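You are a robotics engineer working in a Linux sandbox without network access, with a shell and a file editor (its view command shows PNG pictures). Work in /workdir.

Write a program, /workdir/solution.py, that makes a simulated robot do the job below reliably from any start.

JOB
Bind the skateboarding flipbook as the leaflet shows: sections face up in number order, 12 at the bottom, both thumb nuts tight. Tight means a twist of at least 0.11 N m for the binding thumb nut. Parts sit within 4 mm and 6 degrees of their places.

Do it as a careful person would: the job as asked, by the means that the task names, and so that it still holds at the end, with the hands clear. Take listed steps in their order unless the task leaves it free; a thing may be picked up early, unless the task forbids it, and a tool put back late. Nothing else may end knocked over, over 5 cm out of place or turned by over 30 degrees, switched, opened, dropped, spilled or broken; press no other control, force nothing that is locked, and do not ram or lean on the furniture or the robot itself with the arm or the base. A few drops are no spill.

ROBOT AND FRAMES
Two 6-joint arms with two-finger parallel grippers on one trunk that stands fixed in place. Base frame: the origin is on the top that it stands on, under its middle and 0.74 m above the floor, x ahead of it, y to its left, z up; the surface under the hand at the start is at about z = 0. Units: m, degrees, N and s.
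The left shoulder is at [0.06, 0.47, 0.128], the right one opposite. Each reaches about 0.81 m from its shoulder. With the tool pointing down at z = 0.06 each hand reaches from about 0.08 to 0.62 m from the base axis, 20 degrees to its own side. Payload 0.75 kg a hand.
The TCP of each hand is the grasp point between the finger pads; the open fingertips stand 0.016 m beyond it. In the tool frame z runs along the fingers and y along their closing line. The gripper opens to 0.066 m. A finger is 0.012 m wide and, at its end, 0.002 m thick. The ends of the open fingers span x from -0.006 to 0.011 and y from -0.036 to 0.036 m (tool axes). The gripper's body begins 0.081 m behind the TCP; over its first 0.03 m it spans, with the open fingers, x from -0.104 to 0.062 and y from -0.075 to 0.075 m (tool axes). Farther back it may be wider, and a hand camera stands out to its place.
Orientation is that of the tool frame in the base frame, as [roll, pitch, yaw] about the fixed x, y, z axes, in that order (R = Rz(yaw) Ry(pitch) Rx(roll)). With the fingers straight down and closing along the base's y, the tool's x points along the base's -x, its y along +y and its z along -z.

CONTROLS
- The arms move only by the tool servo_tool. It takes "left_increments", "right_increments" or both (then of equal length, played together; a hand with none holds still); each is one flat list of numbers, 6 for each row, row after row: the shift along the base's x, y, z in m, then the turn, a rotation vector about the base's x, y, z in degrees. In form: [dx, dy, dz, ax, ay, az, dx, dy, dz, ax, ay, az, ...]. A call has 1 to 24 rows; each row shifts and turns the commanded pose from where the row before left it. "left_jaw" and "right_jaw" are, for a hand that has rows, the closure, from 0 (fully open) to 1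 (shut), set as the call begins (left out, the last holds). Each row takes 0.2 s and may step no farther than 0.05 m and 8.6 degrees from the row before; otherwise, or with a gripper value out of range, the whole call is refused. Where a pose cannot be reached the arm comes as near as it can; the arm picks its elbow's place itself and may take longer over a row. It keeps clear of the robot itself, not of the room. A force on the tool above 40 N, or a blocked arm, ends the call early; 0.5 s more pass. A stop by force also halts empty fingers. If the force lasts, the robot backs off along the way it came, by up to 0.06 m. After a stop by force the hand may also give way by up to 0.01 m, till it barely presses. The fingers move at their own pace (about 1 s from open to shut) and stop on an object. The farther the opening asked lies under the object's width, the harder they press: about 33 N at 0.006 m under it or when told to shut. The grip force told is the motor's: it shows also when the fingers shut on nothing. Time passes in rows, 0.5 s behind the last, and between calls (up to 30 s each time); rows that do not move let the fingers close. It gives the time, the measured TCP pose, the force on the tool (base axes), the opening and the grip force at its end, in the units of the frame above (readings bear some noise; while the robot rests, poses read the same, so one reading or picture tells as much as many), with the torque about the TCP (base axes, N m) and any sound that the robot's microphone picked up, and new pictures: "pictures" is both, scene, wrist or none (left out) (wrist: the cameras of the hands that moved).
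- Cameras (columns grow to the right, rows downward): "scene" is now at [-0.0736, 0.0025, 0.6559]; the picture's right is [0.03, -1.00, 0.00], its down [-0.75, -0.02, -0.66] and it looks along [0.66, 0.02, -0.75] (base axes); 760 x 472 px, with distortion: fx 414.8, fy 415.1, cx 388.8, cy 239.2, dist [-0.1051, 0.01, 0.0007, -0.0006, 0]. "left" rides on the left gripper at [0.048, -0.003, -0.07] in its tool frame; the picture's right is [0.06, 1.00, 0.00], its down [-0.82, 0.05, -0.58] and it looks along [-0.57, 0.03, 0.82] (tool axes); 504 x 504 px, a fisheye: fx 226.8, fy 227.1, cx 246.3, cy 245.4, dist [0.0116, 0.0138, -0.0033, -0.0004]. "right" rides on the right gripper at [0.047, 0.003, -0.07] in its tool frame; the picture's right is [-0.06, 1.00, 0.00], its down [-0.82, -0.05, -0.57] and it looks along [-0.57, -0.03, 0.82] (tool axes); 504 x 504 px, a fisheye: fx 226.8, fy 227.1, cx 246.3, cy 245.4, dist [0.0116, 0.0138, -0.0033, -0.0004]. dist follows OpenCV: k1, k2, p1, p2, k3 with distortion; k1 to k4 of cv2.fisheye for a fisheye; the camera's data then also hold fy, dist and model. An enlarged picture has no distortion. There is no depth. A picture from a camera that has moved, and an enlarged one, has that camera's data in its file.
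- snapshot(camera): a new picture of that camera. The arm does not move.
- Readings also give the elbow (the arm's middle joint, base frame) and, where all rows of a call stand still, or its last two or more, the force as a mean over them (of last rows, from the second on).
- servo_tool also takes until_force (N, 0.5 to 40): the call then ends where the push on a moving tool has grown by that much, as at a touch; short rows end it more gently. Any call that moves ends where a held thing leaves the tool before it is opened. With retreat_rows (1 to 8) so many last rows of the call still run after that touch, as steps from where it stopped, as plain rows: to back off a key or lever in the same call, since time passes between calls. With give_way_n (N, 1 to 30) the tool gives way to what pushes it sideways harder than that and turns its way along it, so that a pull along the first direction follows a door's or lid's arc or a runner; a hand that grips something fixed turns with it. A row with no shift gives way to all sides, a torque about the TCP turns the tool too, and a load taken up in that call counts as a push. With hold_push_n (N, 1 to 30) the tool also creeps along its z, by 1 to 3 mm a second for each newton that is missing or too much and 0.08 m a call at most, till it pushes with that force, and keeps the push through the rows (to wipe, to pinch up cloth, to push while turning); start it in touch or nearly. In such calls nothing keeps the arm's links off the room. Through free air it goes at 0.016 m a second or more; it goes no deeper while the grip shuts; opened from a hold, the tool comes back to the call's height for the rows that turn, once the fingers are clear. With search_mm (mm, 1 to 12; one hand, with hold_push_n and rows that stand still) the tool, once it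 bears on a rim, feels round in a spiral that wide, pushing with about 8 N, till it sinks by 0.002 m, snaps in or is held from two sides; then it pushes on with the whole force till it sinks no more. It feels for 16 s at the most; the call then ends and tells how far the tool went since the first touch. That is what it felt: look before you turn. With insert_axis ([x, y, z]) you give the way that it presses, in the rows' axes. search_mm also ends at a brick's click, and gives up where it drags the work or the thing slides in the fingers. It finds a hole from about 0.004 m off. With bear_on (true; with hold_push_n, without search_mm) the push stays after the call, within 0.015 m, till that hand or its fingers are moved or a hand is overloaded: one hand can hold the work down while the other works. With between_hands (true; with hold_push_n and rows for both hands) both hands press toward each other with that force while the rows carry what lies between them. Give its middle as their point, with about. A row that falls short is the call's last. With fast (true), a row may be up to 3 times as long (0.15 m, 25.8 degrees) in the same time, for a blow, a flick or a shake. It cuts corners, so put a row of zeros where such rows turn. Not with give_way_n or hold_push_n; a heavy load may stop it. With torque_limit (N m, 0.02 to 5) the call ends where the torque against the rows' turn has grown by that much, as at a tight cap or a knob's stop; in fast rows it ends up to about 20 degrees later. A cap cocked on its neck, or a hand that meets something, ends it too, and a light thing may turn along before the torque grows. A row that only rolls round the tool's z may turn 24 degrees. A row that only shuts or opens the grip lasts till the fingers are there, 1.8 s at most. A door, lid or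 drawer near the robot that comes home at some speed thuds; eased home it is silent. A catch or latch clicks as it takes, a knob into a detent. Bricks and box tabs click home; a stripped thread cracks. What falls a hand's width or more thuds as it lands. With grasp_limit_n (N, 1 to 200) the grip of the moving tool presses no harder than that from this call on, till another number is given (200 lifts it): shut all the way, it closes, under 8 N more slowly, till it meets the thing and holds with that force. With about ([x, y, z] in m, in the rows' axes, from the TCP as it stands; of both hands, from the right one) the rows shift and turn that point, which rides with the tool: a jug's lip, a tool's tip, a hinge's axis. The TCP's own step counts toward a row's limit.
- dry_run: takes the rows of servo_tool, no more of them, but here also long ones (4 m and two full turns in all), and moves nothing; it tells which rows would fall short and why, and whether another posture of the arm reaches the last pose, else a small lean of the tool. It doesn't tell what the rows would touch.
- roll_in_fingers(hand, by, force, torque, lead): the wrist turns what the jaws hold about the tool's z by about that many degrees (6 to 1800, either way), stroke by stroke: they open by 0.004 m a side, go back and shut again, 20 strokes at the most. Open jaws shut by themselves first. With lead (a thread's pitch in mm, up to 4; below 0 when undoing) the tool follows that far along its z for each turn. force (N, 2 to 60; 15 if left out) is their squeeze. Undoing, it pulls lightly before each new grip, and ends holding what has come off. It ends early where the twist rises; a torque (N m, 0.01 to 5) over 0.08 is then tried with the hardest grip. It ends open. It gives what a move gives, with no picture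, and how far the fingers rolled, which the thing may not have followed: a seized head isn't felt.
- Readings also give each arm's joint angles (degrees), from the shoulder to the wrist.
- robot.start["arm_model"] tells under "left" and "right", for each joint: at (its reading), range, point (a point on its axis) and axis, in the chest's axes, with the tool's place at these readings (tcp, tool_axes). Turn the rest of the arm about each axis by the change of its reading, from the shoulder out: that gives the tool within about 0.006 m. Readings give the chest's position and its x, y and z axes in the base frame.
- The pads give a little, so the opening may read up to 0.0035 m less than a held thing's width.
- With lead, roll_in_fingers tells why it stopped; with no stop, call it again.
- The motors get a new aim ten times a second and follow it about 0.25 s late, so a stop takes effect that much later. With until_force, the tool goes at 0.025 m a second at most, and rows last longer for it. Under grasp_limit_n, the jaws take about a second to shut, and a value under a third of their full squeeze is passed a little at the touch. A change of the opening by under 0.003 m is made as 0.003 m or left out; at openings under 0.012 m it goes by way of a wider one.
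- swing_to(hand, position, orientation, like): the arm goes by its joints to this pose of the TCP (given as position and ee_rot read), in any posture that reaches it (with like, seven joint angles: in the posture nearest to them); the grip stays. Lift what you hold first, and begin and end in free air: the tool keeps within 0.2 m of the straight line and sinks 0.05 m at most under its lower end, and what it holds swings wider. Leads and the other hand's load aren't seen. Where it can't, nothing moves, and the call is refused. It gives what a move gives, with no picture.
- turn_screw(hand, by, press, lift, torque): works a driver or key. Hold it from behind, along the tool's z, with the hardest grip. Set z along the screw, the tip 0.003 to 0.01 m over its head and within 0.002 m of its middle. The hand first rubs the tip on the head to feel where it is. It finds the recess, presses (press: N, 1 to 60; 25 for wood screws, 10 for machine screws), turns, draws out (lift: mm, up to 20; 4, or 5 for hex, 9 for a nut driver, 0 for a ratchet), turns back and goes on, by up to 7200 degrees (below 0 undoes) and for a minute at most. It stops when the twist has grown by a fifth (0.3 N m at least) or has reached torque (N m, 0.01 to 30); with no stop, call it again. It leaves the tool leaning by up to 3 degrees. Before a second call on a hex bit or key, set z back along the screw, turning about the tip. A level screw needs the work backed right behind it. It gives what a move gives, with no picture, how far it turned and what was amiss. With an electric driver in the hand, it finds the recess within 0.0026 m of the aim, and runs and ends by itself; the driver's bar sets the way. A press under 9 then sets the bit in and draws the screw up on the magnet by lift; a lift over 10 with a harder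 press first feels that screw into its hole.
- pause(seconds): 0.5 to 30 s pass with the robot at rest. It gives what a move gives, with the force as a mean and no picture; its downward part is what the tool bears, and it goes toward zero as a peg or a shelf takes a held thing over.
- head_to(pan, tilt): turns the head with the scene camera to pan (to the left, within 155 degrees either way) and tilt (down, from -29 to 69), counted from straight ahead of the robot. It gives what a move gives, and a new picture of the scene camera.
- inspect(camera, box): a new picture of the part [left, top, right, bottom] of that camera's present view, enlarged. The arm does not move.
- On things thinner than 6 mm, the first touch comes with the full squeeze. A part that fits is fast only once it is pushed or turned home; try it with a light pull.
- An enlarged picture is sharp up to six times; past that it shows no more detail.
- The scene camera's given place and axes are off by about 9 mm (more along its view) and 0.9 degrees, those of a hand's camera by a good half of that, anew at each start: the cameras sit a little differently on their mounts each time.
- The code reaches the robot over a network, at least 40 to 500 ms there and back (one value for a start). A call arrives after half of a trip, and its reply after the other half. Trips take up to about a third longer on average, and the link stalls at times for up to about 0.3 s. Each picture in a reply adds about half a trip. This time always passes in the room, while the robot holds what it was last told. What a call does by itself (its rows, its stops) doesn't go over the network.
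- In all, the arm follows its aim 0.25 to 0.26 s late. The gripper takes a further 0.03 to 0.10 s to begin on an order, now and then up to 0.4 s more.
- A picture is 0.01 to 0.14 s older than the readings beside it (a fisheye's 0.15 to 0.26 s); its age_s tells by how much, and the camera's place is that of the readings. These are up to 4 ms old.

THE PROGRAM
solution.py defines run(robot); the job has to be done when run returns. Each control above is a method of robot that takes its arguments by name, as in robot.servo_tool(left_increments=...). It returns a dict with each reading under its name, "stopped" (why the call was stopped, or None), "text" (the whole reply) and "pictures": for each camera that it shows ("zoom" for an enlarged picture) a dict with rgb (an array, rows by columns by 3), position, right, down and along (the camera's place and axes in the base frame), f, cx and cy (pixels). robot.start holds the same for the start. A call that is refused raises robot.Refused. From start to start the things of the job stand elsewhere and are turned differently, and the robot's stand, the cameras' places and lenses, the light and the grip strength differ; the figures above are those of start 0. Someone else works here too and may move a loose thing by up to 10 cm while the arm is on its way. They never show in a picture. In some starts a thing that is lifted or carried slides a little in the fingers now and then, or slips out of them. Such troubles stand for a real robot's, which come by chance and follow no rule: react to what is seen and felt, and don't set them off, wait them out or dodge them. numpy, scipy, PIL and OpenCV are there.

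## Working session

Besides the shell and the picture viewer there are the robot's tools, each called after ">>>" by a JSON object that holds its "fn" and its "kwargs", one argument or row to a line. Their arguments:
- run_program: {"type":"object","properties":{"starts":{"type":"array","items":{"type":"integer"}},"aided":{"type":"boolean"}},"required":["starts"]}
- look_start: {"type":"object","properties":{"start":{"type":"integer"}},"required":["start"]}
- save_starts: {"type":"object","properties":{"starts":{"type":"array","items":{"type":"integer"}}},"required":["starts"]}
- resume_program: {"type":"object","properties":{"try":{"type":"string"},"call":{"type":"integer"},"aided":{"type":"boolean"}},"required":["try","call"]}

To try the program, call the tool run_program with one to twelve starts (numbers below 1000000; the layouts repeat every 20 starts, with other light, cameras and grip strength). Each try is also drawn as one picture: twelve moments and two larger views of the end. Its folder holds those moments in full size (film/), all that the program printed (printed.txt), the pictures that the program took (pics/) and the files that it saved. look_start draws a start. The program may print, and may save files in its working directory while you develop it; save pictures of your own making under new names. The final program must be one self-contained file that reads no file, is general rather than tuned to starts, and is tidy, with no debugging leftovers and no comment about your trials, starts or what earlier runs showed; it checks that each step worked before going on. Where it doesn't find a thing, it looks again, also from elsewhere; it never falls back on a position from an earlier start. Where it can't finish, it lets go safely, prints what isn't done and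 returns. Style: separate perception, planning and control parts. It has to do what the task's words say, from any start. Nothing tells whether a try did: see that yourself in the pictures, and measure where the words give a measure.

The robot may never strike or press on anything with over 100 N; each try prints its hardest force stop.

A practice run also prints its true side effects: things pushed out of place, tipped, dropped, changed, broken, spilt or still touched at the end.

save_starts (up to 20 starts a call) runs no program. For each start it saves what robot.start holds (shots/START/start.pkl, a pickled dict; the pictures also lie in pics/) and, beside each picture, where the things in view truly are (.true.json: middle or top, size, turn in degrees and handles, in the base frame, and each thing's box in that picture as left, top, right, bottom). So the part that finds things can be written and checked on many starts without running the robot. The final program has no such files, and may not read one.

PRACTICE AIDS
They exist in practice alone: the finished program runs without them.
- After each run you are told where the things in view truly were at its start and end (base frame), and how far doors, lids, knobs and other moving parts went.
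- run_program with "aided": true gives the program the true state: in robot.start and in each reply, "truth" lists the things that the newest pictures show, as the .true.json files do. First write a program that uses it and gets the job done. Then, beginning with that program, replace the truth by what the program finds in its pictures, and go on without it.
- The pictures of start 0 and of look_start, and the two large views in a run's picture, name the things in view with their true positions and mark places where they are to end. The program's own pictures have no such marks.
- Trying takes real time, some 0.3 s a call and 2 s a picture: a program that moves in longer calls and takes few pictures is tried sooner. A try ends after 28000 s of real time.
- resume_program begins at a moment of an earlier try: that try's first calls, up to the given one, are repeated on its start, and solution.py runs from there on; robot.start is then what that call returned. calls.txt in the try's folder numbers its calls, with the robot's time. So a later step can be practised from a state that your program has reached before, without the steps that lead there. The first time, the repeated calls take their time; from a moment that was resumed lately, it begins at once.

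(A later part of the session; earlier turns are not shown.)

View /workdir/pics/a.png

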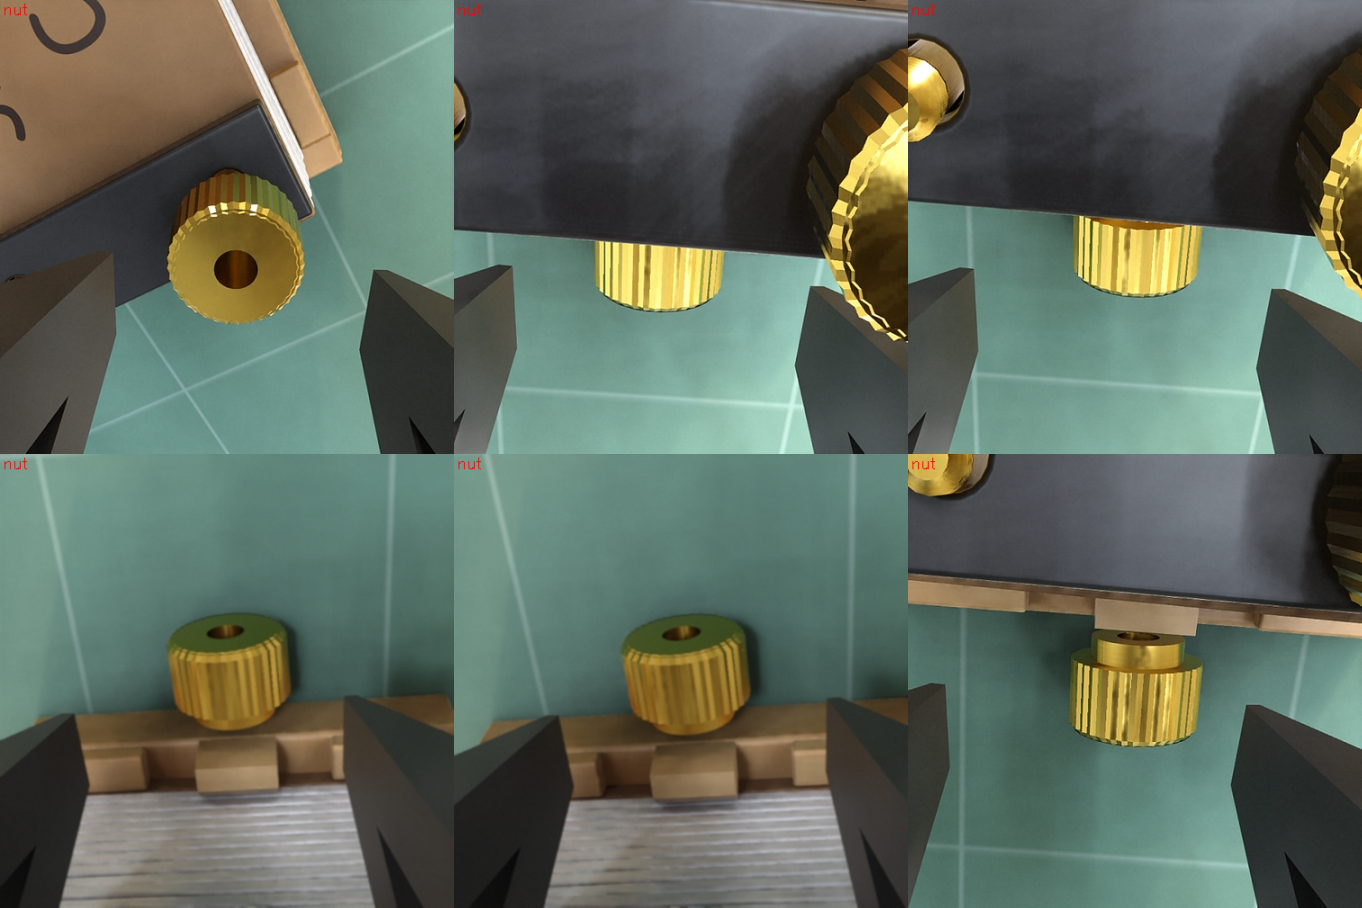

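```bash
cd /workdir; wc -l src/*.py; cat src/c_control.py
```

```text
   151 src/a_geometry.py
    70 src/b_kinematics.py
   213 src/c_control.py
   213 src/d_edges.py
    77 src/dev.py
   206 src/e_survey.py
   166 src/f_close.py
   138 src/g2_arms.py
   136 src/g_plan.py
   462 src/h_job.py
     1 src/state.py
    19 src/x1.py
    28 src/x2.py
    34 src/x3.py
  1914 total
# ---------------------------------------------------------------- control

FRICTION = np.array([0.15, 1.0, 0.3, 0.2, 0.3, 0.2])  # degrees by which a joint trails its aim
SAG = np.array([0, -0.7, -0.65, 0, 0.2, 0])  # degrees by which the aim has to lead against gravity
RUN_UP = np.array([1.0, 3.5, 2.0, 1.5, -2.5, 1.5])  # joint travel of an approach from above
RUN_UP_PROFILE = (0.6, 1, 0.5, 0.15, 0, 0)
ONWARD = np.sign(RUN_UP)
STOP_SHORT = np.array([0.35, 0.9, 0.8, 0.4, -1.2, 0.6])
CARE = np.array([0.15 * MM, 0.15 * MM, 0.6 * MM, 0.6, 0.4, 0.3])  # misses that count alike
SHOULDER, SPIN = np.eye(6)[[1, 5]]
TIPS = Pose(np.array([3.5, 0, 14.3]) * MM)
FULL_OPENING = 66 * MM


def near(miss, within):
    return aside(miss) < within and abs(miss[2]) < 2.5 * within and np.abs(miss[3:5]).max() < 1.5 and abs(miss[5]) < 0.8


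class Hand:
    """One arm with its gripper and camera. Poses are true ones, by the calibrated chain."""

    def __init__(self, robot, side):
        self.robot, self.side = robot, side
        self.nominal, self.chain = Chain(side), Chain(side)
        self.take(robot.start)
        self.aim, self.aim_known = self.q + SAG, False
        self.sags = [(self.q, SAG)]
        self.lens = self.told_mount = self.mount = None
        self.held = self.held_width = None  # the pose in the tool frame of what it carries

    def take(self, reply):
        self.reply = reply
        angles = reply[self.side + "_ee_rot"]
        self.reading = Pose(reply[self.side + "_position"], Rotation.from_euler("xyz", angles, degrees=True).as_matrix())
        self.q = self.nominal.joints(self.reading)
        self.opening = reply[self.side + "_grip_width"]
        return reply

    @property
    def pose(self):
        return self.chain.tool(self.q)

    @property
    def load(self):
        return self.pose @ self.held

    def play(self, aims, opening=None, **options):
        """Runs through joint aims, one row each. Returns whether it was stopped on the way."""
        rows, last = [], self.nominal.tool(self.aim)
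        for aim in aims:
            pose = self.nominal.tool(aim)
            step = last.to(pose)
            parts = int(max(np.linalg.norm(step[:3]) / 0.048, np.linalg.norm(step[3:]) / 8.4)) + 1
            rows += [step / parts] * parts
            last = pose
        if opening is not None:
            options[self.side + "_jaw"] = float(np.clip(1 - opening / FULL_OPENING, 0, 1))
            self.held_width = None
        plant(self, aims)  # dev
        for first in range(0, len(rows), 24):
            options[self.side + "_increments"] = np.ravel(rows[first:first + 24]).tolist()
            if self.take(self.robot.servo_tool(**options))["stopped"]:
                break
        self.aim = np.array(aims[-1])
        plant(self, None)  # dev
        halted = bool(self.reply["stopped"]) or np.abs(self.aim - self.q).max() > 7
        if halted:
            log("HALT", self.side, self.aim - self.q)
            self.aim, self.aim_known = self.q + self.sag(self.q), False
        if self.held_width and self.opening < self.held_width - 4 * MM:
            self.held_width = None
            raise Slipped
        return halted

    def regain_aim(self):
        """Sets the robot's commanded pose outright, where it isn't known. Only for free air."""
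        if self.aim_known:
            return
        aim = np.clip(self.q + self.sag(self.q), JOINT_LOW + 1, JOINT_HIGH - 1)
        told = self.nominal.tool(aim)
        angles = Rotation.from_matrix(told.R).as_euler("xyz", degrees=True)
        try:
            self.take(self.robot.swing_to(hand=self.side, position=told.p.tolist(), orientation=angles.tolist(),
                                          like=np.insert(aim, 2, 0).tolist()))
            self.aim, self.aim_known = aim, not self.reply["stopped"]
        except self.robot.Refused:
            log("REFUSED")
            self.aim_known = False

    def hold(self, rows=1, opening=None, **options):
        return self.play([self.aim] * rows, opening, **options)

    def sag(self, q):
        """How far the aim has to lead a joint against gravity, from the nearest known posture."""
        return min(reversed(self.sags), key=lambda known: np.abs(known[0] - q)[:3].sum())[1]

    def line(self, start, pose, step):
        """Joint angles along the straight tool path from given joint angles to a pose."""
        first = self.chain.tool(start)
        way = first.to(pose)
        spin = self.chain.joints(pose)[5] - start[5]
        count = int(max(np.linalg.norm(way[:3]), np.linalg.norm(way[3:]) / 180, abs(spin) / 180) / step) + 1
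        return [np.r_[self.chain.joints(first.moved(*np.split(way * share, 2)))[:5], start[5] + spin * share]
                for share in np.arange(1, count + 1) / count]

    def travel(self, *poses, step=0.04, rest=1, **options):
        """Moves through free air along straight lines, good to a few millimetres."""
        path = [self.q]
        for pose in poses:
            path += self.line(path[-1], pose, step)
        leads = FRICTION * np.clip(np.diff(path, axis=0) / 0.3, -1, 1)
        aims = [q + self.sag(q) + lead for q, lead in zip(path, [0.7 * leads[0], *leads])]
        return self.play(aims + aims[-1:] * rest, **options)

    def can_reach(self, poses):
        """Whether the robot would let the tool go through these poses, with its run-up and its lead."""
        aims = [self.chain.joints(pose) + SAG + share * RUN_UP for pose in poses for share in (-1, 0.6)]
        told = [self.nominal.tool(q) for q in [self.aim] + aims]
        rows = np.ravel([a.to(b) for a, b in zip(told, told[1:])]).tolist()
        return "fall short" not in self.robot.dry_run(**{self.side + "_increments": rows})["text"]

    def approach(self, pose):
        """Backs off upward and comes back to just short of the pose, each joint from its usual side."""
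        goal = self.chain.joints(pose) - STOP_SHORT
        aim = goal + self.sag(goal) + FRICTION * ONWARD
        stopped = self.play([aim - RUN_UP * share for share in RUN_UP_PROFILE])
        self.sags.append((self.q, self.aim - self.q - FRICTION * ONWARD))
        return stopped

    def miss(self, pose):
        """What is left to go to a tool pose: shift of the finger tips, and turn."""
        return (self.pose @ TIPS).to(pose @ TIPS)

    def onward_step(self, pose):
        """The joint step toward a pose that reverses no joint, and what it leaves to go."""
        jacobian = self.chain.jacobian(self.q)
        jacobian[:3] += np.radians(np.cross(jacobian[3:].T, self.pose.R @ TIPS.p)).T
        miss = self.miss(pose)
        size = nnls(jacobian * ONWARD / CARE[:, None], miss / CARE)[0]
        return size * ONWARD, miss - jacobian @ (size * ONWARD)

    def creep(self, pose, share=1.0, **options):
        """Goes on toward a near pose without crossing any joint's friction band."""
        step = self.onward_step(pose)[0] * share
        count = int(np.linalg.norm(self.miss(pose)[:3]) / (3 * MM)) + 1
        return self.play([self.aim + step * min(k / count, 1) for k in range(1, count + 2)], **options)

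    def sink(self, pose, push=5 * MM, **options):
        """Creeps down to a pose; where something bears the tool, it leads by at most so much."""
        lead = 0.0
        for _ in range(5):
            gap = -self.miss(pose)[2]
            if gap < 0.6 * MM or lead > push or self.creep(pose, **options):
                break
            lead = max(0.0, lead - self.miss(pose)[2])
        return -self.miss(pose)[2]

    def settle(self, pose, within=0.5 * MM):
        """Brings the finger tips to rest on a pose, from above and ready to go on down."""
        for _ in range(4):
            if self.approach(pose):
                return False
            for step in range(7):
                miss, left = self.miss(pose), self.onward_step(pose)[1]
                if near(miss, within):
                    return True
                if not near(left, within * 0.8):
                    break
                if self.creep(pose, 0.85):
                    return False
        return near(self.miss(pose), 2 * within)

    def close_in(self, over, goal, within, push=5 * MM):
        """Settles over a goal and, if that is well aimed, sinks to it. Returns how far it stays above."""
        for _ in range(2):
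            if self.settle(over, within) or aside(self.miss(over)) < 2.5 * within:
                return self.sink(goal, push)
        return np.inf

    def spin(self, degrees):
        """Turns the last joint alone, clockwise as seen from behind the tool."""
        count = int(abs(degrees) / 8.3) + 1
        return self.play([self.aim + SPIN * self.chain.sign * degrees * k / count for k in range(1, count + 1)])

    @property
    def twist(self):
        """The torque read against such a turn."""
        return -self.reading.R[:, 2] @ self.reply[self.side + "_ft_torque"]

    def camera(self, picture):
        camera = Camera(picture)
        camera.q = self.nominal.joints(camera.given @ self.told_mount.inverse())
        camera.tool = self.chain.tool(camera.q)
        camera.pose = camera.tool @ self.mount
        camera.opening = self.opening
        return camera

    def look(self):
        if self.told_mount is None:
            self.hold(2, pictures="wrist")
            picture = self.reply["pictures"][self.side]
            self.lens = Camera(picture)
            self.told_mount = self.mount = self.reading.inverse() @ self.lens.given
            return self.camera(picture)
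        return self.camera(self.robot.snapshot(camera=self.side)["pictures"][self.side])

    def look_closely(self, point, half=120):
        """An enlarged picture round a point, of twice so many of the camera's pixels across."""
        middle = np.clip(self.lens.project(point, self.pose @ self.mount), half, len(self.lens.rgb) - half)
        reply = self.robot.inspect(camera=self.side, box=np.r_[middle - half, middle + half].tolist())
        return self.camera(reply["pictures"]["zoom"])
```

```bash
cd /workdir; cat src/g_plan.py src/g2_arms.py
```

```text
# ---------------------------------------------------------------- planning

LEAN = 20  # degrees by which the fingers point away from their own shoulder
FINGER_END = np.array([[11, 0, 16], [-6, 0, 16]]) * MM  # its corners in the tool frame
NUT_GRIP = 7 * MM  # of an upright tool over a nut's top
STROKE = 240  # degrees that a nut is turned in one grip
CARRY_HEIGHT = 100 * MM
JIG_FLOOR, JIG_RIM = 25 * MM, 31 * MM
CALIBRATION_VIEWS = (  # ahead of and outward from the mat's middle, height, lean, yaw
    (0, 0.3, 0.09, 20, 0), (0, 0.25, 0.14, 20, 0), (0.09, 0.19, 0.11, 25, 0), (-0.09, 0.25, 0.13, 10, -60),
    (-0.09, 0.2, 0.1, 0, 0), (-0.07, 0.1, 0.13, 0, 0), (-0.07, 0.1, 0.13, 20, 0))


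def attitude(hand, lean, yaw=0.0):
    """Fingers down and closing along x, with the camera on the side away from the shoulder."""
    s = hand.chain.sign
    return turn(Z * yaw) @ turn(X * s * lean) @ np.array([[0, s, 0], [s, 0, 0], [0, 0, -1.0]])


def parking_pose(hand):
    return Pose([0.28, -0.36 * hand.chain.sign, 0.22], attitude(hand, 10))


def calibration_poses(hand, middle):
    out = -hand.chain.sign
    return [Pose([middle[0] + ahead, middle[1] + out * aside, z], attitude(hand, lean, yaw * out))
            for ahead, aside, z, lean, yaw in CALIBRATION_VIEWS]


def opening_for(width):
    return min(width + 16 * MM, FULL_OPENING)


def finger_height(tool):
    return tool.outer(FINGER_END)[:, 2].min()


def at_height(tool, height):
    return tool.moved(Z * (height - finger_height(tool)))


def aloft(tool):
    return at_height(tool, max(finger_height(tool), CARRY_HEIGHT))


def way_between(grip, release):
    return [aloft(grip), grip, aloft(grip), aloft(release), release]


def grip_pose(hand, part, lean=LEAN, depth=6 * MM):
    """The tool pose that takes a flat part by its long edges, in line with its holes.

    The middle of the fingers' ends lies so deep under the part's top."""
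    axes = attitude(hand, lean)
    return part @ Pose(-Z * depth - axes @ (FINGER_END.mean(0) + X * MM), axes)


def viewing_pose(hand, lean, part):
    return aloft(grip_pose(hand, part, lean))


def reach_to_spare(hand, poses):
    return min(hand.chain.margin(pose) for pose in poses + [aloft(pose) for pose in poses])


def part_grips(hands, part, goal, best_lean=LEAN):
    """Hands and leans that reach both a part and its goal, best first."""
    merits = {}
    for hand, lean in product(hands, range(-20, 31, 10)):
        spare = reach_to_spare(hand, [grip_pose(hand, pose, lean) for pose in (part, goal)])
        if spare > -3:
            merits[hand, lean] = min(spare, 8) - 0.1 * abs(lean - best_lean) - 5 * np.linalg.norm(part.p - hand.chain.shoulder)
    return sorted(merits, key=merits.get, reverse=True)


def grip_stations(shape):
    """Frames on a part whose x the fingers may close along, and the part's width there."""
    if shape is BAR:
        return [level(X * along, yaw) for along in around(20, 10) * MM for yaw in (-90, 90)], shape.length
    return [Pose(shape.middle + Y * along) for along in np.linspace(-1, 1, 9) * (shape.length / 2 - 5 * MM)], PART_WIDTH


def stray_grips(hands, part, homes, obstacles):
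    """Ways to lay a stray part, which may be tilted, on a pad, best first: hand, grip, release, the pad and the width.

    Where something lies close under the part, the fingers take it by the top of its edges."""
    shape, choices = part.shape, []
    stations, width = grip_stations(shape)
    for station in stations:
        spot = part.pose @ station
        underside = spot.outer(grid([-width / 2, width / 2], 0, -shape.thickness))[:, 2].min()
        higher = obstacles[obstacles[:, 2] > underside - 3 * MM]
        fingers = spot.outer([side * X * out for side in (-1, 1) for out in (width / 2, opening_for(width) / 2 + MM)])
        fingers = (fingers[:, None] + np.outer([-5, 0, 5], spot.R[:, 1]) * MM).reshape(-1, 3)
        room = (aside(fingers[:, None] - higher) - 0.5 * (higher[:, 2] - underside).clip(0)).min()
        lying = level([*spot.p[:2], underside + shape.thickness], spot.yaw)
        for home in homes:
            for hand, lean in part_grips(hands, lying, home @ station, 0)[:2]:
                grip = at_height(grip_pose(hand, lying, lean), underside - np.clip(room - 2 * MM, 0, 2 * MM))
                release = home.moved(Z * MM) @ station @ lying.inverse() @ grip
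                merit = min(room, 6 * MM) - 0.04 * aside(station.p - shape.middle) - 0.03 * MM * abs(lean)
                merit -= 0.004 * aside(home.p - spot.p) + 0.1 * MM * max(0, 8 - reach_to_spare(hand, [grip, release]))
                choices.append((merit, hand, grip, release, home, width * aside(spot.R[:, 0])))
    return [choice[1:] for choice in sorted(choices, key=lambda choice: -choice[0])]


def nut_grip_pose(top, axes):
    return Pose(top - Z * 4.5 * MM - axes[:, 2] * (NUT_GRIP + 4.5 * MM), axes)


def footprint(pose, shape, border):
    """Points that cover a part's place and a border round it."""
    half = np.array([PART_WIDTH, shape.length]) / 2 + border
    return pose.outer(shape.middle + grid(*[np.linspace(-h, h, int(h / MM)) for h in half], 0))


def nut_grips(hands, nut, post, obstacles):
    """Hands and tool axes that take a nut to a post with room for the fingers, best first."""
    choices = []
    for hand, lean, yaw in product(hands, (0, 10, 20, 30), range(-165, 181, 15)):
        axes = attitude(hand, lean, yaw)
        spare = reach_to_spare(hand, [nut_grip_pose(top, axes) for top in (nut, post + Z * (NUT_HEIGHT + 10 * MM))])
        fingers = nut + np.outer([-30, -18, 18, 30], axes[:, 1]) * MM
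        room = aside(fingers[:, None] - obstacles).min() / MM
        if spare > -3:
            choices.append((min(spare, 15) + 2 * min(room, 20) - 0.4 * lean - 0.02 * abs(yaw), hand, axes))
    return [choice[1:] for choice in sorted(choices, key=lambda choice: -choice[0])]


def driving_pose(hand, top):
    """The upright tool pose round a nut, wound back for a stroke."""
    q = hand.chain.joints(nut_grip_pose(top + Z * 2 * MM, attitude(hand, 0)))
    q[5] = -hand.chain.sign * STROKE / 2
    return hand.chain.tool(q)


# ---------------------------------------------------------------- control: taking, laying down, screwing

PRESS = np.array([0, 0.55, 0.3, 0, 0, 0])  # joint leads that bear straight down with some newtons
EASE = -0.8 * SHOULDER  # takes back the lead with which the hand has come down
NUT_OPENING = 28 * MM
NUT_WIDTH = 2 * NUT_RADIUS - 1.5 * MM  # as the opening reads
SEATED_TWIST, AIMED_TWIST, PROVING_TWIST = 0.06, 0.145, 0.125  # N m beyond the twist of free running


class Arms:
    """Both hands, of which one at a time works over the mat."""

    def __init__(self, robot):
        self.hands = [Hand(robot, "left"), Hand(robot, "right")]
        self.busy = set(self.hands)
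        self.origins = {}  # the tool pose in which each hand last took something

    @staticmethod
    def rise(hand):
        """Goes up to carrying height, slowly at first."""
        if finger_height(hand.pose) < CARRY_HEIGHT - 20 * MM:
            hand.travel(hand.pose.moved(Z * 15 * MM), step=6 * MM, rest=0)
        if finger_height(hand.pose) < CARRY_HEIGHT - 5 * MM:
            hand.travel(aloft(hand.pose), rest=0)
        hand.regain_aim()

    def park(self, but=None):
        for hand in self.hands:
            if hand in self.busy and hand is not but:
                self.rise(hand)
                hand.travel(parking_pose(hand))
        self.busy = {but}

    def hover(self, hand, pose, **options):
        """Takes a hand across at carrying height and down to a pose."""
        self.park(but=hand)
        self.rise(hand)
        hand.travel(aloft(pose), pose, rest=2, **options)

    def choose(self, choices, poses_of, skip=0):
        """The best choice (a hand first) whose poses the robot lets that hand go through, but for so many."""
        possible = []
        for choice in choices:
            self.park(but=choice[0])
            if choice[0].can_reach(poses_of(*choice)):
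                possible.append(choice)
            if len(possible) > skip:
                break
        if not possible:
            raise Unfinished("a thing lies out of reach")
        return possible[skip % len(possible)]

    def take(self, hand, thing, grip, width, force, within=2.5 * MM):
        """Sinks round a thing from just above it, grips and lifts it. Returns whether that worked."""
        gap = hand.sink(grip) if aside(hand.miss(grip)) < within else np.inf
        log("down", hand.miss(grip) / UNITS)
        if gap > within:
            return False
        hand.hold(6, opening=0, grasp_limit_n=force)
        if abs(hand.opening - width) > 3 * MM:
            log("MISGRIP", hand.opening)
            return False
        hand.held, hand.held_width, self.origins[hand] = hand.pose.inverse() @ thing, hand.opening, hand.pose
        fault("lift", hand)  # dev
        return not hand.travel(aloft(grip), rest=2)

    def let_go(self, hand, opening, tool=None):
        """Lays down what a hand may hold, in this tool pose or where it was taken; opens and rises."""
        try:
            if hand.held_width:
                tool = tool or self.origins[hand]
                self.hover(hand, tool.moved(Z * 30 * MM))
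                hand.settle(tool.moved(Z * 10 * MM), 1.2 * MM)
                hand.sink(tool, 0)
        except Slipped:
            log("SLIPPED while laying down")
        hand.hold(4, opening=opening)
        self.rise(hand)


class NutDriver:
    """Turns a nut down its post, stroke by stroke, with an upright hand that bears on it."""

    def __init__(self, hand):
        self.hand, self.free_twists, self.drift = hand, [], np.zeros(3)
        self.seated, self.stops = False, 0  # stops: strokes in a row that ended on a tight nut

    def surround(self, grip):
        """Sinks round the nut. Returns whether the fingers are well placed."""
        hand = self.hand
        aimed = grip.moved(self.drift)
        gap = hand.close_in(aimed.moved(Z * 11 * MM), aimed, 0.7 * MM, 0)
        hand.play([hand.aim + EASE] * 2)
        miss = hand.miss(grip)[:3]
        if gap < np.inf:
            self.drift[:2] += 0.3 * miss[:2].clip(-MM, MM)
        log("around", watch.n, miss / MM, [n for n in watch.nuts if n[0][2] > .05][:2], tr("spine bar"))
        return aside(miss) < 1.6 * MM and abs(miss[2]) < 2 * MM

    def turn(self, lowest):
        """Turns the gripped nut for one stroke, or till it is tight. Returns whether it is."""
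        hand, turned, twists, zs = self.hand, 0, [], []
        aimed, tight = PROVING_TWIST if self.stops else AIMED_TWIST, False
        while turned < STROKE and not tight:
            step = 5 if self.seated else 24
            turned += step
            if hand.spin(step) or finger_height(hand.pose) < lowest:
                log("  TOO LOW or halted")
                break
            zs.append((finger_height(hand.pose) - lowest) / MM)  # dev
            twist = hand.twist - (np.median(self.free_twists) if len(self.free_twists) > 4 else 0.04)
            if self.seated:
                twists.append(twist)
                slipping = len(twists) > 14 and np.mean(twists[-6:]) > PROVING_TWIST
                tight = slipping or (len(twists) > 2 and np.mean(twists[-3:]) > aimed)
                self.seated = len(twists) < 6 or np.mean(twists[-3:]) > 0.6 * SEATED_TWIST
            else:
                self.free_twists.append(hand.twist)
                self.seated, twists = twist > SEATED_TWIST, []
        log("  turned", turned, tight, np.round(twists, 2), np.round(self.free_twists[-10:], 2), "z", np.round(zs[:1] + zs[-1:], 1), hand.reply[hand.side + "_contact_force"])
        return tight

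    def stroke(self, top):
        """Grips the nut with this top, turns it, lets go and comes up."""
        hand = self.hand
        grip = driving_pose(hand, top)
        if self.surround(grip):
            hand.hold(2, opening=0, grasp_limit_n=200)
            if abs(hand.opening - NUT_WIDTH) < 2.5 * MM and not hand.play([hand.aim - EASE + PRESS] * 2):
                self.stops = self.stops + 1 if self.turn(top[2] - NUT_HEIGHT + 1.5 * MM) else 0
            if hand.aim_known:
                hand.play([hand.aim - PRESS] * 2)
            hand.hold(2, opening=NUT_OPENING)
        hand.travel(at_height(hand.pose, top[2] + 12 * MM), step=7 * MM)
        hand.regain_aim()
        hand.travel(at_height(grip, top[2] + 12 * MM), step=0.046)
```

```bash
cd /workdir; cat src/h_job.py
```

```text
# ---------------------------------------------------------------- the job

class Part:
    def __init__(self, name, shape, number=None):
        self.name, self.shape, self.number = name, shape, number
        self.home = self.pose = None  # as it was laid out on its pad, and where it was last

    @property
    def at_home(self):
        shift = self.pose.outer(self.shape.middle) - self.home.outer(self.shape.middle)
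        return aside(shift) < min(20 * MM, self.shape.length / 3) and shift[2] > -6 * MM and self.pose.tilt < 4


class Scene:
    """What is known of the things on the table, and the looking that keeps it true."""

    def __init__(self, robot, arms):
        self.head, self.arms = Head(robot), arms
        self.loose = [Part(f"section {n}", SECTION, n) for n in reversed(NUMBERS)]  # in the order of binding
        self.loose += [Part("front cover", COVER), Part("spine bar", BAR)]
        self.bound, self.nuts, self.pads, self.jig = [], [], None, None
        self.posts = {}  # as each hand sees them
        self.stack_top = JIG_FLOOR

    def survey(self):
        """Finds the jig and all the parts with the head."""
        self.arms.park()
        if not any(self.read_layout(view) for view in self.head.overviews()):
            raise Unfinished("the jig and the parts aren't all to be seen")
        for part in self.loose:
            part.home = part.pose
        self.pads = np.vstack([footprint(part.home.moved(-Z * part.shape.thickness), part.shape, -5 * MM) for part in self.loose])

    def read_layout(self, view):
        head, rough = self.head, view.parts(SECTION)
        if len(rough) != len(NUMBERS):
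            return False
        cameras = [head.look_closely(pose.outer(SECTION.middle)) for pose in rough]
        view = head.straighten(cameras, rough)
        better, jig = view.parts(SECTION), view.jig()
        if jig is None or len(better) != len(rough):
            return False
        poses = [head.measure(camera, min(better, key=lambda other: aside(other.p - pose.p)), SECTION, 0.01)
                 for camera, pose in zip(cameras, rough)]
        scores = np.array([read_number(camera, pose) for camera, pose in zip(cameras, poses)])
        for found, number in zip(*linear_sum_assignment(-scores[:, ::-1])):
            self.loose[number].pose = poses[found]
        self.jig = level([*jig.outer(-SECTION.middle)[:2], POST_TOP], np.median([pose.yaw for pose in poses]))
        for part in self.loose[len(NUMBERS):]:
            found = view.strays(part.shape, self.outlines(part), 1)
            if not found:
                return False
            pose = level([*found[0].p[:2], PAD_TOP + part.shape.thickness], found[0].yaw)
            part.pose = head.measure(head.look_closely(pose.outer(part.shape.middle)), pose, part.shape, 0.01)
        self.nuts = self.free_nuts(view)
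        return True

    def calibrate(self, hand):
        """Learns where a hand and its camera truly are from views of the sections, and finds the posts."""
        sections = [part.pose for part in self.loose if part.shape is SECTION]
        sightings, mounts = [], []
        self.arms.park(but=hand)
        views = calibration_poses(hand, np.mean([pose.outer(SECTION.middle) for pose in sections], 0))
        for pose in views + [pose.moved([-0.02, 0.02, 0.02]) for pose in views]:
            hand.travel(pose, rest=2)
            camera = hand.look()
            mount, agreed = locate_fingers(camera)
            if agreed > 0.8:
                mounts.append(hand.told_mount.to(mount))
            place = locate_camera(camera, sections)
            if place is not None:
                sightings.append((camera.q, place))
            if len(sightings) >= len(views) and len(mounts) > 2:
                break
        if len(sightings) < 3 or not mounts:
            raise Unfinished(f"the {hand.side} hand's camera can't be calibrated")
        hand.chain, hand.mount = fit_arm(hand, sightings, hand.told_mount.moved(*np.split(np.median(mounts, 0), 2)))
        for shift in np.array([[0, -20, 25], [10, 0, 35], [-10, -35, 45]]) * MM:
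            hand.travel(grip_pose(hand, self.jig.moved(shift)), rest=2)
            self.posts[hand] = find_posts(hand.look_closely(self.jig.p), self.jig, 20 * MM)
            if self.posts[hand] is not None:
                log("posts", hand.side, self.jig.to(self.posts[hand]) / UNITS)
                return
        raise Unfinished("the posts aren't to be seen")

    def place_for(self, hand, part):
        """A part's pose on top of the stack."""
        return self.posts[hand].moved(Z * (self.stack_top + part.shape.thickness - POST_TOP))

    def homes_for(self, part):
        """A part's poses on the free pads that fit it."""
        return [other.home for other in [part] + self.bound if other.shape.length == part.shape.length]

    def outlines(self, but):
        """The corners of the jig, the stack and the other loose parts."""
        book = [self.jig.moved(Z * (z - POST_TOP)).outer(SECTION.corners(border))
                for z, border in ((PAD_TOP, 14 * MM), (self.stack_top, 4 * MM))]
        return book + [part.pose.outer(part.shape.corners(3 * MM)) for part in self.loose if part.pose and part is not but]

    def obstacles(self, but=None):
        """Points on top of what is in the way of the fingers."""
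        points = [self.pads, self.jig.outer(HOLES)]
        points += [footprint(part.pose, part.shape, 0) for part in self.loose if part is not but]
        points += [footprint(self.jig.moved(Z * (z - POST_TOP)), SECTION, border) for z, border in ((JIG_RIM, 10 * MM), (self.stack_top, 0))]
        return np.vstack(points + [nut + grid(*[around(7, 7)] * 2, 0) * MM for nut in self.nuts])

    def guesses(self, part):
        """Where a part may be: where it was last, else wherever the head sees its like."""
        yield level(part.pose.p, part.pose.yaw)
        self.arms.park()
        for view in self.head.overviews():
            yield from [spine_ahead(self.head.look_closely(pose.outer(part.shape.middle)), pose, part.shape)
                        for pose in view.strays(part.shape, self.outlines(part), 2)]
            self.arms.park()

    def seek(self, part):
        """Finds a part anew. Returns the hand that saw it."""
        for guess in self.guesses(part):
            above = level([*guess.p[:2], POST_TOP], guess.yaw)
            try:
                hand, lean = self.arms.choose(part_grips(self.arms.hands, above, above), lambda *grip: [viewing_pose(*grip, above)])
            except Unfinished:
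                continue
            self.arms.hover(hand, viewing_pose(hand, lean, above), opening=FULL_OPENING)
            heights = [5 * MM, 13 * MM, 21 * MM]
            if aside(guess.outer(part.shape.middle) - self.jig.outer(SECTION.middle)) < 100 * MM:
                heights += list(np.arange(JIG_RIM, POST_TOP + 8 * MM, 8 * MM))
            camera = hand.look()
            keep("seek", camera, guess=guess, name=part.name, heights=heights, truth=tr(part.name))
            log("SEEK", part.name, guess.outer(part.shape.middle) / MM, round(guess.yaw), tr(part.name))
            if lies_in_place(camera, self.place_for(hand, part), part):
                part.pose = self.place_for(hand, part)
                return hand
            rough = seek_bar(camera, guess) if part.shape is BAR else seek_card(camera, guess, part, heights)
            if rough:
                camera = hand.look_closely(rough[0].outer(part.shape.middle), 60 if part.shape is BAR else 110)
                keep("seek2", camera, guess=rough[0], name=part.name, truth=tr(part.name))
                pose = refine_lying(camera, rough, part.shape)
                if pose is not None:
                    part.pose = pose
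                    return hand
        raise Unfinished(f"the {part.name} is nowhere to be seen face up")

    def free_nuts(self, view):
        """The tops of the nuts that lie on the mat or on the book."""
        tops = []
        for pixel in (view.camera.project(place) for place in view.nuts()):
            high = view.camera.on_plane(pixel, self.stack_top + NUT_HEIGHT / 2)
            if not (np.abs(self.jig.inner(high) - SECTION.middle) < SECTION.corners()[0] - SECTION.middle)[:2].all():
                tops.append(view.camera.on_plane(pixel, MAT_TOP + 0.7 * NUT_HEIGHT) + Z * 0.3 * NUT_HEIGHT)
            elif aside(self.jig.outer(HOLES) - high).min() > 15 * MM:
                tops.append(high + Z * (NUT_HEIGHT / 2 - BAR.thickness))
        log("nuts", np.array(tops) / MM)
        return tops

    def seek_nuts(self, hand, count):
        """Finds so many loose nuts anew: from where a hand is, else with the head."""
        camera = hand.look()
        keep("nuts", camera)
        self.nuts = self.free_nuts(TopView(camera, hand.pose.p, (0.18, 0.18)))
        if len(self.nuts) < count:
            self.arms.park()
            for view in self.head.overviews():
                self.nuts = max(self.nuts, self.free_nuts(view), key=len)
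                if len(self.nuts) >= count:
                    break


class Stacker:
    """Threads the flat parts over the posts."""

    def __init__(self, arms, scene):
        self.arms, self.scene = arms, scene

    def stack(self, part):
        scene, failed_picks = self.scene, 0
        watch.held = part.name  # dev
        for _ in range(10):
            at_home, threaded = part.at_home, False
            hand, *grip = self.choose_grip(part, failed_picks) if at_home else self.choose_stray_grip(part, failed_picks)
            log("==", part.name, hand.side, grip[0] if at_home else ("STRAY", part.pose.inner(grip[0].p) / MM), watch.n, watch.clock)
            try:
                if not at_home:
                    failed_picks = 0 if self.bring_home(hand, *grip, part) else failed_picks + 1
                elif self.pick(hand, *grip, part):
                    threaded = self.thread(hand, part)
                else:
                    failed_picks += 1
            except Slipped:
                part.pose = hand.load
                log("SLIPPED", watch.n, part.pose.p / MM, tr(part.name))
            self.arms.let_go(hand, FULL_OPENING)
            if threaded:
                hand.hold()
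                part.pose = scene.place_for(hand, part)
                camera = hand.look()
                keep("done", camera, name=part.name, posts=scene.posts[hand], top=scene.stack_top)
                threaded = lies_in_place(camera, part.pose, part)
            if not threaded:
                log("FAILED", hand.opening, tr(part.name))
                holes = scene.posts[scene.seek(part)].inner(part.pose.outer(HOLES))
                threaded = aside(holes - HOLES).max() < 3.5 * MM and holes[:, 2].max() < -MM
            if threaded:
                log("done", tr(part.name))
                scene.loose.remove(part)
                scene.bound.append(part)
                scene.stack_top += part.shape.thickness
                return
        raise Unfinished(f"the {part.name} won't go over the posts")

    def choose_grip(self, part, skip):
        pose, jig = level(part.pose.p, part.pose.yaw), self.scene.jig

        def poses_of(hand, lean):
            return way_between(grip_pose(hand, pose, lean), at_height(grip_pose(hand, jig, lean), JIG_FLOOR))

        return self.arms.choose(part_grips(self.arms.hands, pose, jig), poses_of, skip)

    def choose_stray_grip(self, part, skip):
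        choices = stray_grips(self.arms.hands, part, self.scene.homes_for(part), self.scene.obstacles(but=part))
        return self.arms.choose(choices, lambda _, grip, release, *rest: way_between(grip, release), 3 * skip)

    def bring_home(self, hand, grip, release, home, width, part):
        """Lays a stray part on a pad, where the fingers can get round it. Returns whether it was taken."""
        clear = at_height(grip, part.pose.outer(part.shape.corners())[:, 2].max() + 6 * MM)
        self.arms.hover(hand, clear.moved(Z * 20 * MM), opening=opening_for(width))
        hand.close_in(clear, grip.moved(Z * 3 * MM), MM, 0)
        if not self.arms.take(hand, part.pose, grip, width, 15, 5 * MM):
            return False
        self.arms.let_go(hand, opening_for(width), release)
        part.pose = part.home = home
        return True

    def pick(self, hand, lean, part):
        """Takes a part up from its pad. Returns whether it is in the hand."""
        part.pose = level(part.pose.p, part.pose.yaw)
        self.arms.hover(hand, grip_pose(hand, part.pose, lean).moved(Z * 35 * MM), opening=FULL_OPENING)
        for look in range(4):
            camera = hand.look()
            pose = fit_lying(camera, part.pose, part.shape)
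            if pose is None:
                keep("absent", camera, part=part.pose, name=part.name)
                return False
            log("card", part.pose.to(pose) / UNITS)
            part.pose, grip = pose, grip_pose(hand, pose, lean, part.shape.grip_depth)
            clear = at_height(grip, pose.p[2] + 4 * MM)
            if np.linalg.norm(hand.miss(clear)[:3]) > 3 * MM or aside(hand.miss(clear)) > 1.8 * MM:
                hand.settle(clear, 1.2 * MM)
            else:
                break
        return part.at_home and self.arms.take(hand, part.pose, grip, PART_WIDTH, 15)

    @staticmethod
    def check_load(hand, part, closely=True):
        """Finds the held part anew in the fingers. Returns the picture, or None if it isn't found."""
        camera = hand.look_closely(hand.load.p) if closely else hand.look()
        keep("look", camera, held=hand.held, name=part.name)
        held = fit_held(camera, hand.held, part.shape) or fit_held(camera, hand.held, part.shape, 12, 36)
        hand.held = held or hand.held
        return held and camera

    def thread(self, hand, part):
        """Lowers a held part over the posts and lets it go. Returns whether it came so far."""
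        scene, shape, taken = self.scene, part.shape, hand.held

        def tool_for(clearance, back=0.0):
            return scene.posts[hand] @ Pose([0, -back, shape.thickness + clearance]) @ hand.held.inverse()

        def well_held(camera):
            return camera is not None and np.linalg.norm(taken.to(hand.held)[3:]) < 16

        if not well_held(self.check_load(hand, part, closely=False)):
            return False
        fault("carry", hand)  # dev
        self.arms.hover(hand, tool_for(20 * MM, 22 * MM))
        for _ in range(5):
            hand.approach(tool_for(5 * MM, 22 * MM))
            fault("beside", hand)  # dev
            camera = self.check_load(hand, part)
            if not well_held(camera):
                return False
            known, posts = scene.posts[hand], find_posts(camera, scene.posts[hand], 5 * MM)
            if posts is not None and abs(posts.p[2] - known.p[2]) < 3 * MM:
                log("posts", known.to(posts) / UNITS, posts.p / MM)
                scene.posts[hand] = level(posts.p + Z * 0.6 * (known.p - posts.p), posts.yaw)
            hand.travel(tool_for(14 * MM), rest=0)
            fault("over", hand)  # dev
            down = tool_for(-4.5 * MM)
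            down = at_height(down, max(finger_height(down), scene.stack_top - 1.5 * MM))
            if hand.close_in(tool_for(3 * MM), down, 0.5 * MM, 2 * MM) < np.inf:
                log("on", hand.miss(down) / UNITS, hand.reply[hand.side + "_contact_force"])
                if self.check_load(hand, part) is None:
                    return False
                sunk = scene.posts[hand].p[2] + shape.thickness - hand.load.outer(HOLES)[:, 2]
                log("sunk", sunk / MM, tr(part.name))
                if sunk.mean() > 2.3 * MM and sunk.min() > 1.8 * MM:
                    low = min(finger_height(hand.pose), max(JIG_RIM - 2 * MM, scene.stack_top))
                    hand.sink(at_height(hand.pose, low), 0)
                    hand.hold(4, opening=FULL_OPENING)
                    return True
            log("RETRY")
            hand.travel(hand.pose.moved(Z * 20 * MM), step=6 * MM)
            hand.regain_aim()
            hand.travel(tool_for(20 * MM, 22 * MM), rest=0)
        return False


class Fastener:
    """Screws the thumb nuts onto the posts."""

    def __init__(self, arms, scene):
        self.arms, self.scene = arms, scene
        self.bare = list(HOLES)  # the posts without a tight nut

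    def fasten(self):
        scene, hole, hand = self.scene, self.bare[0], self.arms.hands[0]
        watch.held = None  # dev
        for attempt in range(6):
            if scene.nuts:
                hand, mounted = self.bring_nut(scene.nuts.pop(attempt % len(scene.nuts)), hole, attempt)
                if mounted and self.tighten(hole):
                    del self.bare[0]
                    return
            scene.seek_nuts(hand, len(self.bare))
        raise Unfinished("no nut could be set on a post")

    @staticmethod
    def see_nut(hand, guess, reach=6, rise=4.5, tilt=10):
        camera = hand.look_closely(guess.p, 60)
        keep("nut", camera, guess=guess)
        return fit_nut(camera, guess, reach, rise, tilt)

    def bring_nut(self, top, hole, attempt):
        """Takes a nut to a post. Returns the hand, and whether the nut left it there."""
        scene, post = self.scene, self.scene.jig.outer(hole)
        obstacles = scene.obstacles()
        choices = nut_grips(self.arms.hands, top, post, obstacles[obstacles[:, 2] > top[2] - NUT_HEIGHT + 2 * MM])

        def poses_of(hand, axes):
            return way_between(nut_grip_pose(top, axes), nut_grip_pose(post + Z * NUT_HEIGHT, axes))

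        hand, axes = self.arms.choose(choices, poses_of, attempt // 2)
        log("== nut", hand.side, axes[:, 0], watch.n, watch.clock)
        try:
            mounted = self.pick(hand, axes, top, 9 if attempt else 0.5) and self.set_on_post(hand, hole)
        except Slipped:
            log("SLIPPED", watch.n, watch.nuts)
            mounted = aside(hand.load.p - post) < 10 * MM
        self.arms.let_go(hand, NUT_OPENING)
        return hand, mounted

    def pick(self, hand, axes, top, rise):
        """Takes a nut up whose height is known to within so many millimetres. Returns whether it is in the hand."""
        self.arms.hover(hand, nut_grip_pose(top, axes).moved(Z * 30 * MM), opening=NUT_OPENING + 4 * MM)
        for reach in (12, 3, 3, 3):
            nut = self.see_nut(hand, level(top), reach, min(rise, reach), 0.3)
            if nut is None:
                return False
            top, grip = nut.p, nut_grip_pose(nut.p, axes)
            clear = at_height(grip, top[2] + 4 * MM)
            if np.linalg.norm(hand.miss(clear)[:3]) > 3 * MM or aside(hand.miss(clear)) > 1.3 * MM:
                hand.settle(clear, 0.8 * MM)
            else:
                break
        return self.arms.take(hand, nut, grip, NUT_WIDTH, 20)

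    def check_load(self, hand):
        """Finds the held nut anew in the fingers. Returns whether it is found."""
        nut = self.see_nut(hand, hand.load) or self.see_nut(hand, hand.load, 9, 9, 25)
        hand.held = hand.pose.inverse() @ nut if nut else hand.held
        return nut is not None

    def set_on_post(self, hand, hole):
        """Sets the held nut on a post, whose thread catches it, and lets go. Returns whether it came so far."""
        post = self.scene.posts[hand].outer(hole)

        def tool_for(clearance, back=0.0):
            tool = level(post + Z * (NUT_HEIGHT + clearance), hand.load.yaw) @ hand.held.inverse()
            return tool.moved(-back * unit(tool.R[:, 0] * [1, 1, 0]))

        if not self.check_load(hand):
            return False
        fault("nut carry", hand)  # dev
        self.arms.hover(hand, tool_for(22 * MM, 20 * MM))
        for back, clearance in np.array([[20, 8], [26, 14], [20, 8], [16, 20]]) * MM:
            hand.approach(tool_for(clearance, back))
            fault("nut beside", hand)  # dev
            camera = hand.look_closely(post, 90)
            keep("post", camera, post=level(post))
            tip = find_post(camera, post, 5 * MM)
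            log("post", tip is not None and (tip - post) / MM)
            if not self.check_load(hand):
                return False
            if tip is None:
                continue
            post = tip
            hand.travel(tool_for(22 * MM), rest=0)
            over = tool_for(8 * MM)
            if hand.close_in(over, over.moved(-Z * 7.5 * MM), 0.5 * MM, 0) < np.inf:
                log("on", hand.miss(over.moved(-Z * 8 * MM)) / UNITS, watch.nuts)
                hand.play([hand.aim + 0.8 * PRESS] * 4)
                log("pressed", hand.miss(over.moved(-Z * 8 * MM)) / UNITS, watch.nuts)
                hand.play([hand.aim - 0.8 * PRESS] * 2)
                hand.hold(2, opening=NUT_OPENING)
                return True
        return False

    def tighten(self, hole):
        """Turns the nut on a post down till two strokes in a row find it tight. Returns False if there is none."""
        def top_for(hand):
            return self.scene.posts[hand].outer(hole) + Z * NUT_HEIGHT

        def poses_of(hand):
            grip = driving_pose(hand, top_for(hand))
            return [aloft(grip), grip.moved(-Z * 5 * MM)]

        hands = sorted(self.arms.hands, key=lambda hand: -reach_to_spare(hand, poses_of(hand)))
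        hand, = self.arms.choose([(hand,) for hand in hands], poses_of)
        driver, top, tops, unseen = NutDriver(hand), top_for(hand), [], 0
        self.arms.hover(hand, driving_pose(hand, top).moved(Z * 22 * MM), opening=NUT_OPENING)
        for _ in range(45):
            nut = self.see_nut(hand, level(top))
            unseen = unseen + 1 if nut is None else 0
            if unseen > 2:
                return False
            if nut is None:
                hand.travel(driving_pose(hand, top).moved(np.array([0, 0, 22]) * MM + (-1) ** unseen * 6 * MM * np.ones(3)), rest=2)
                continue
            if driver.stops > 1 and nut.tilt < 2.5:
                log("TWIST", watch.nuts, tr("spine bar"))
                return True
            if nut.tilt < 2.5 or not tops:
                tops.append(nut.p)
            top = np.r_[np.median(tops[-5:], 0)[:2], np.median(tops[-3:], 0)[2]]
            driver.stroke(top)
        raise Unfinished("a nut doesn't come tight")


def run(robot):
    watch(robot)  # dev
    arms = Arms(robot)
    scene = Scene(robot, arms)
    stacker, fastener = Stacker(arms, scene), Fastener(arms, scene)
    try:
        scene.survey()
        for hand in arms.hands:
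            scene.calibrate(hand)
        while scene.loose:
            save_state(arms, scene, fastener)  # dev
            stacker.stack(scene.loose[0])
        while fastener.bare:
            save_state(arms, scene, fastener)  # dev
            fastener.fasten()
    except (Unfinished, robot.Refused) as error:
        missing = [part.name for part in scene.loose] + ["thumb nut"] * len(fastener.bare)
        print(f"Stopped: {error}. Not bound: {', '.join(missing)}.")
        for hand in arms.hands:
            if hand.held_width:
                arms.let_go(hand, min(hand.held_width + 10 * MM, FULL_OPENING))
    finally:  # dev
        dump()  # dev
    arms.park()
```

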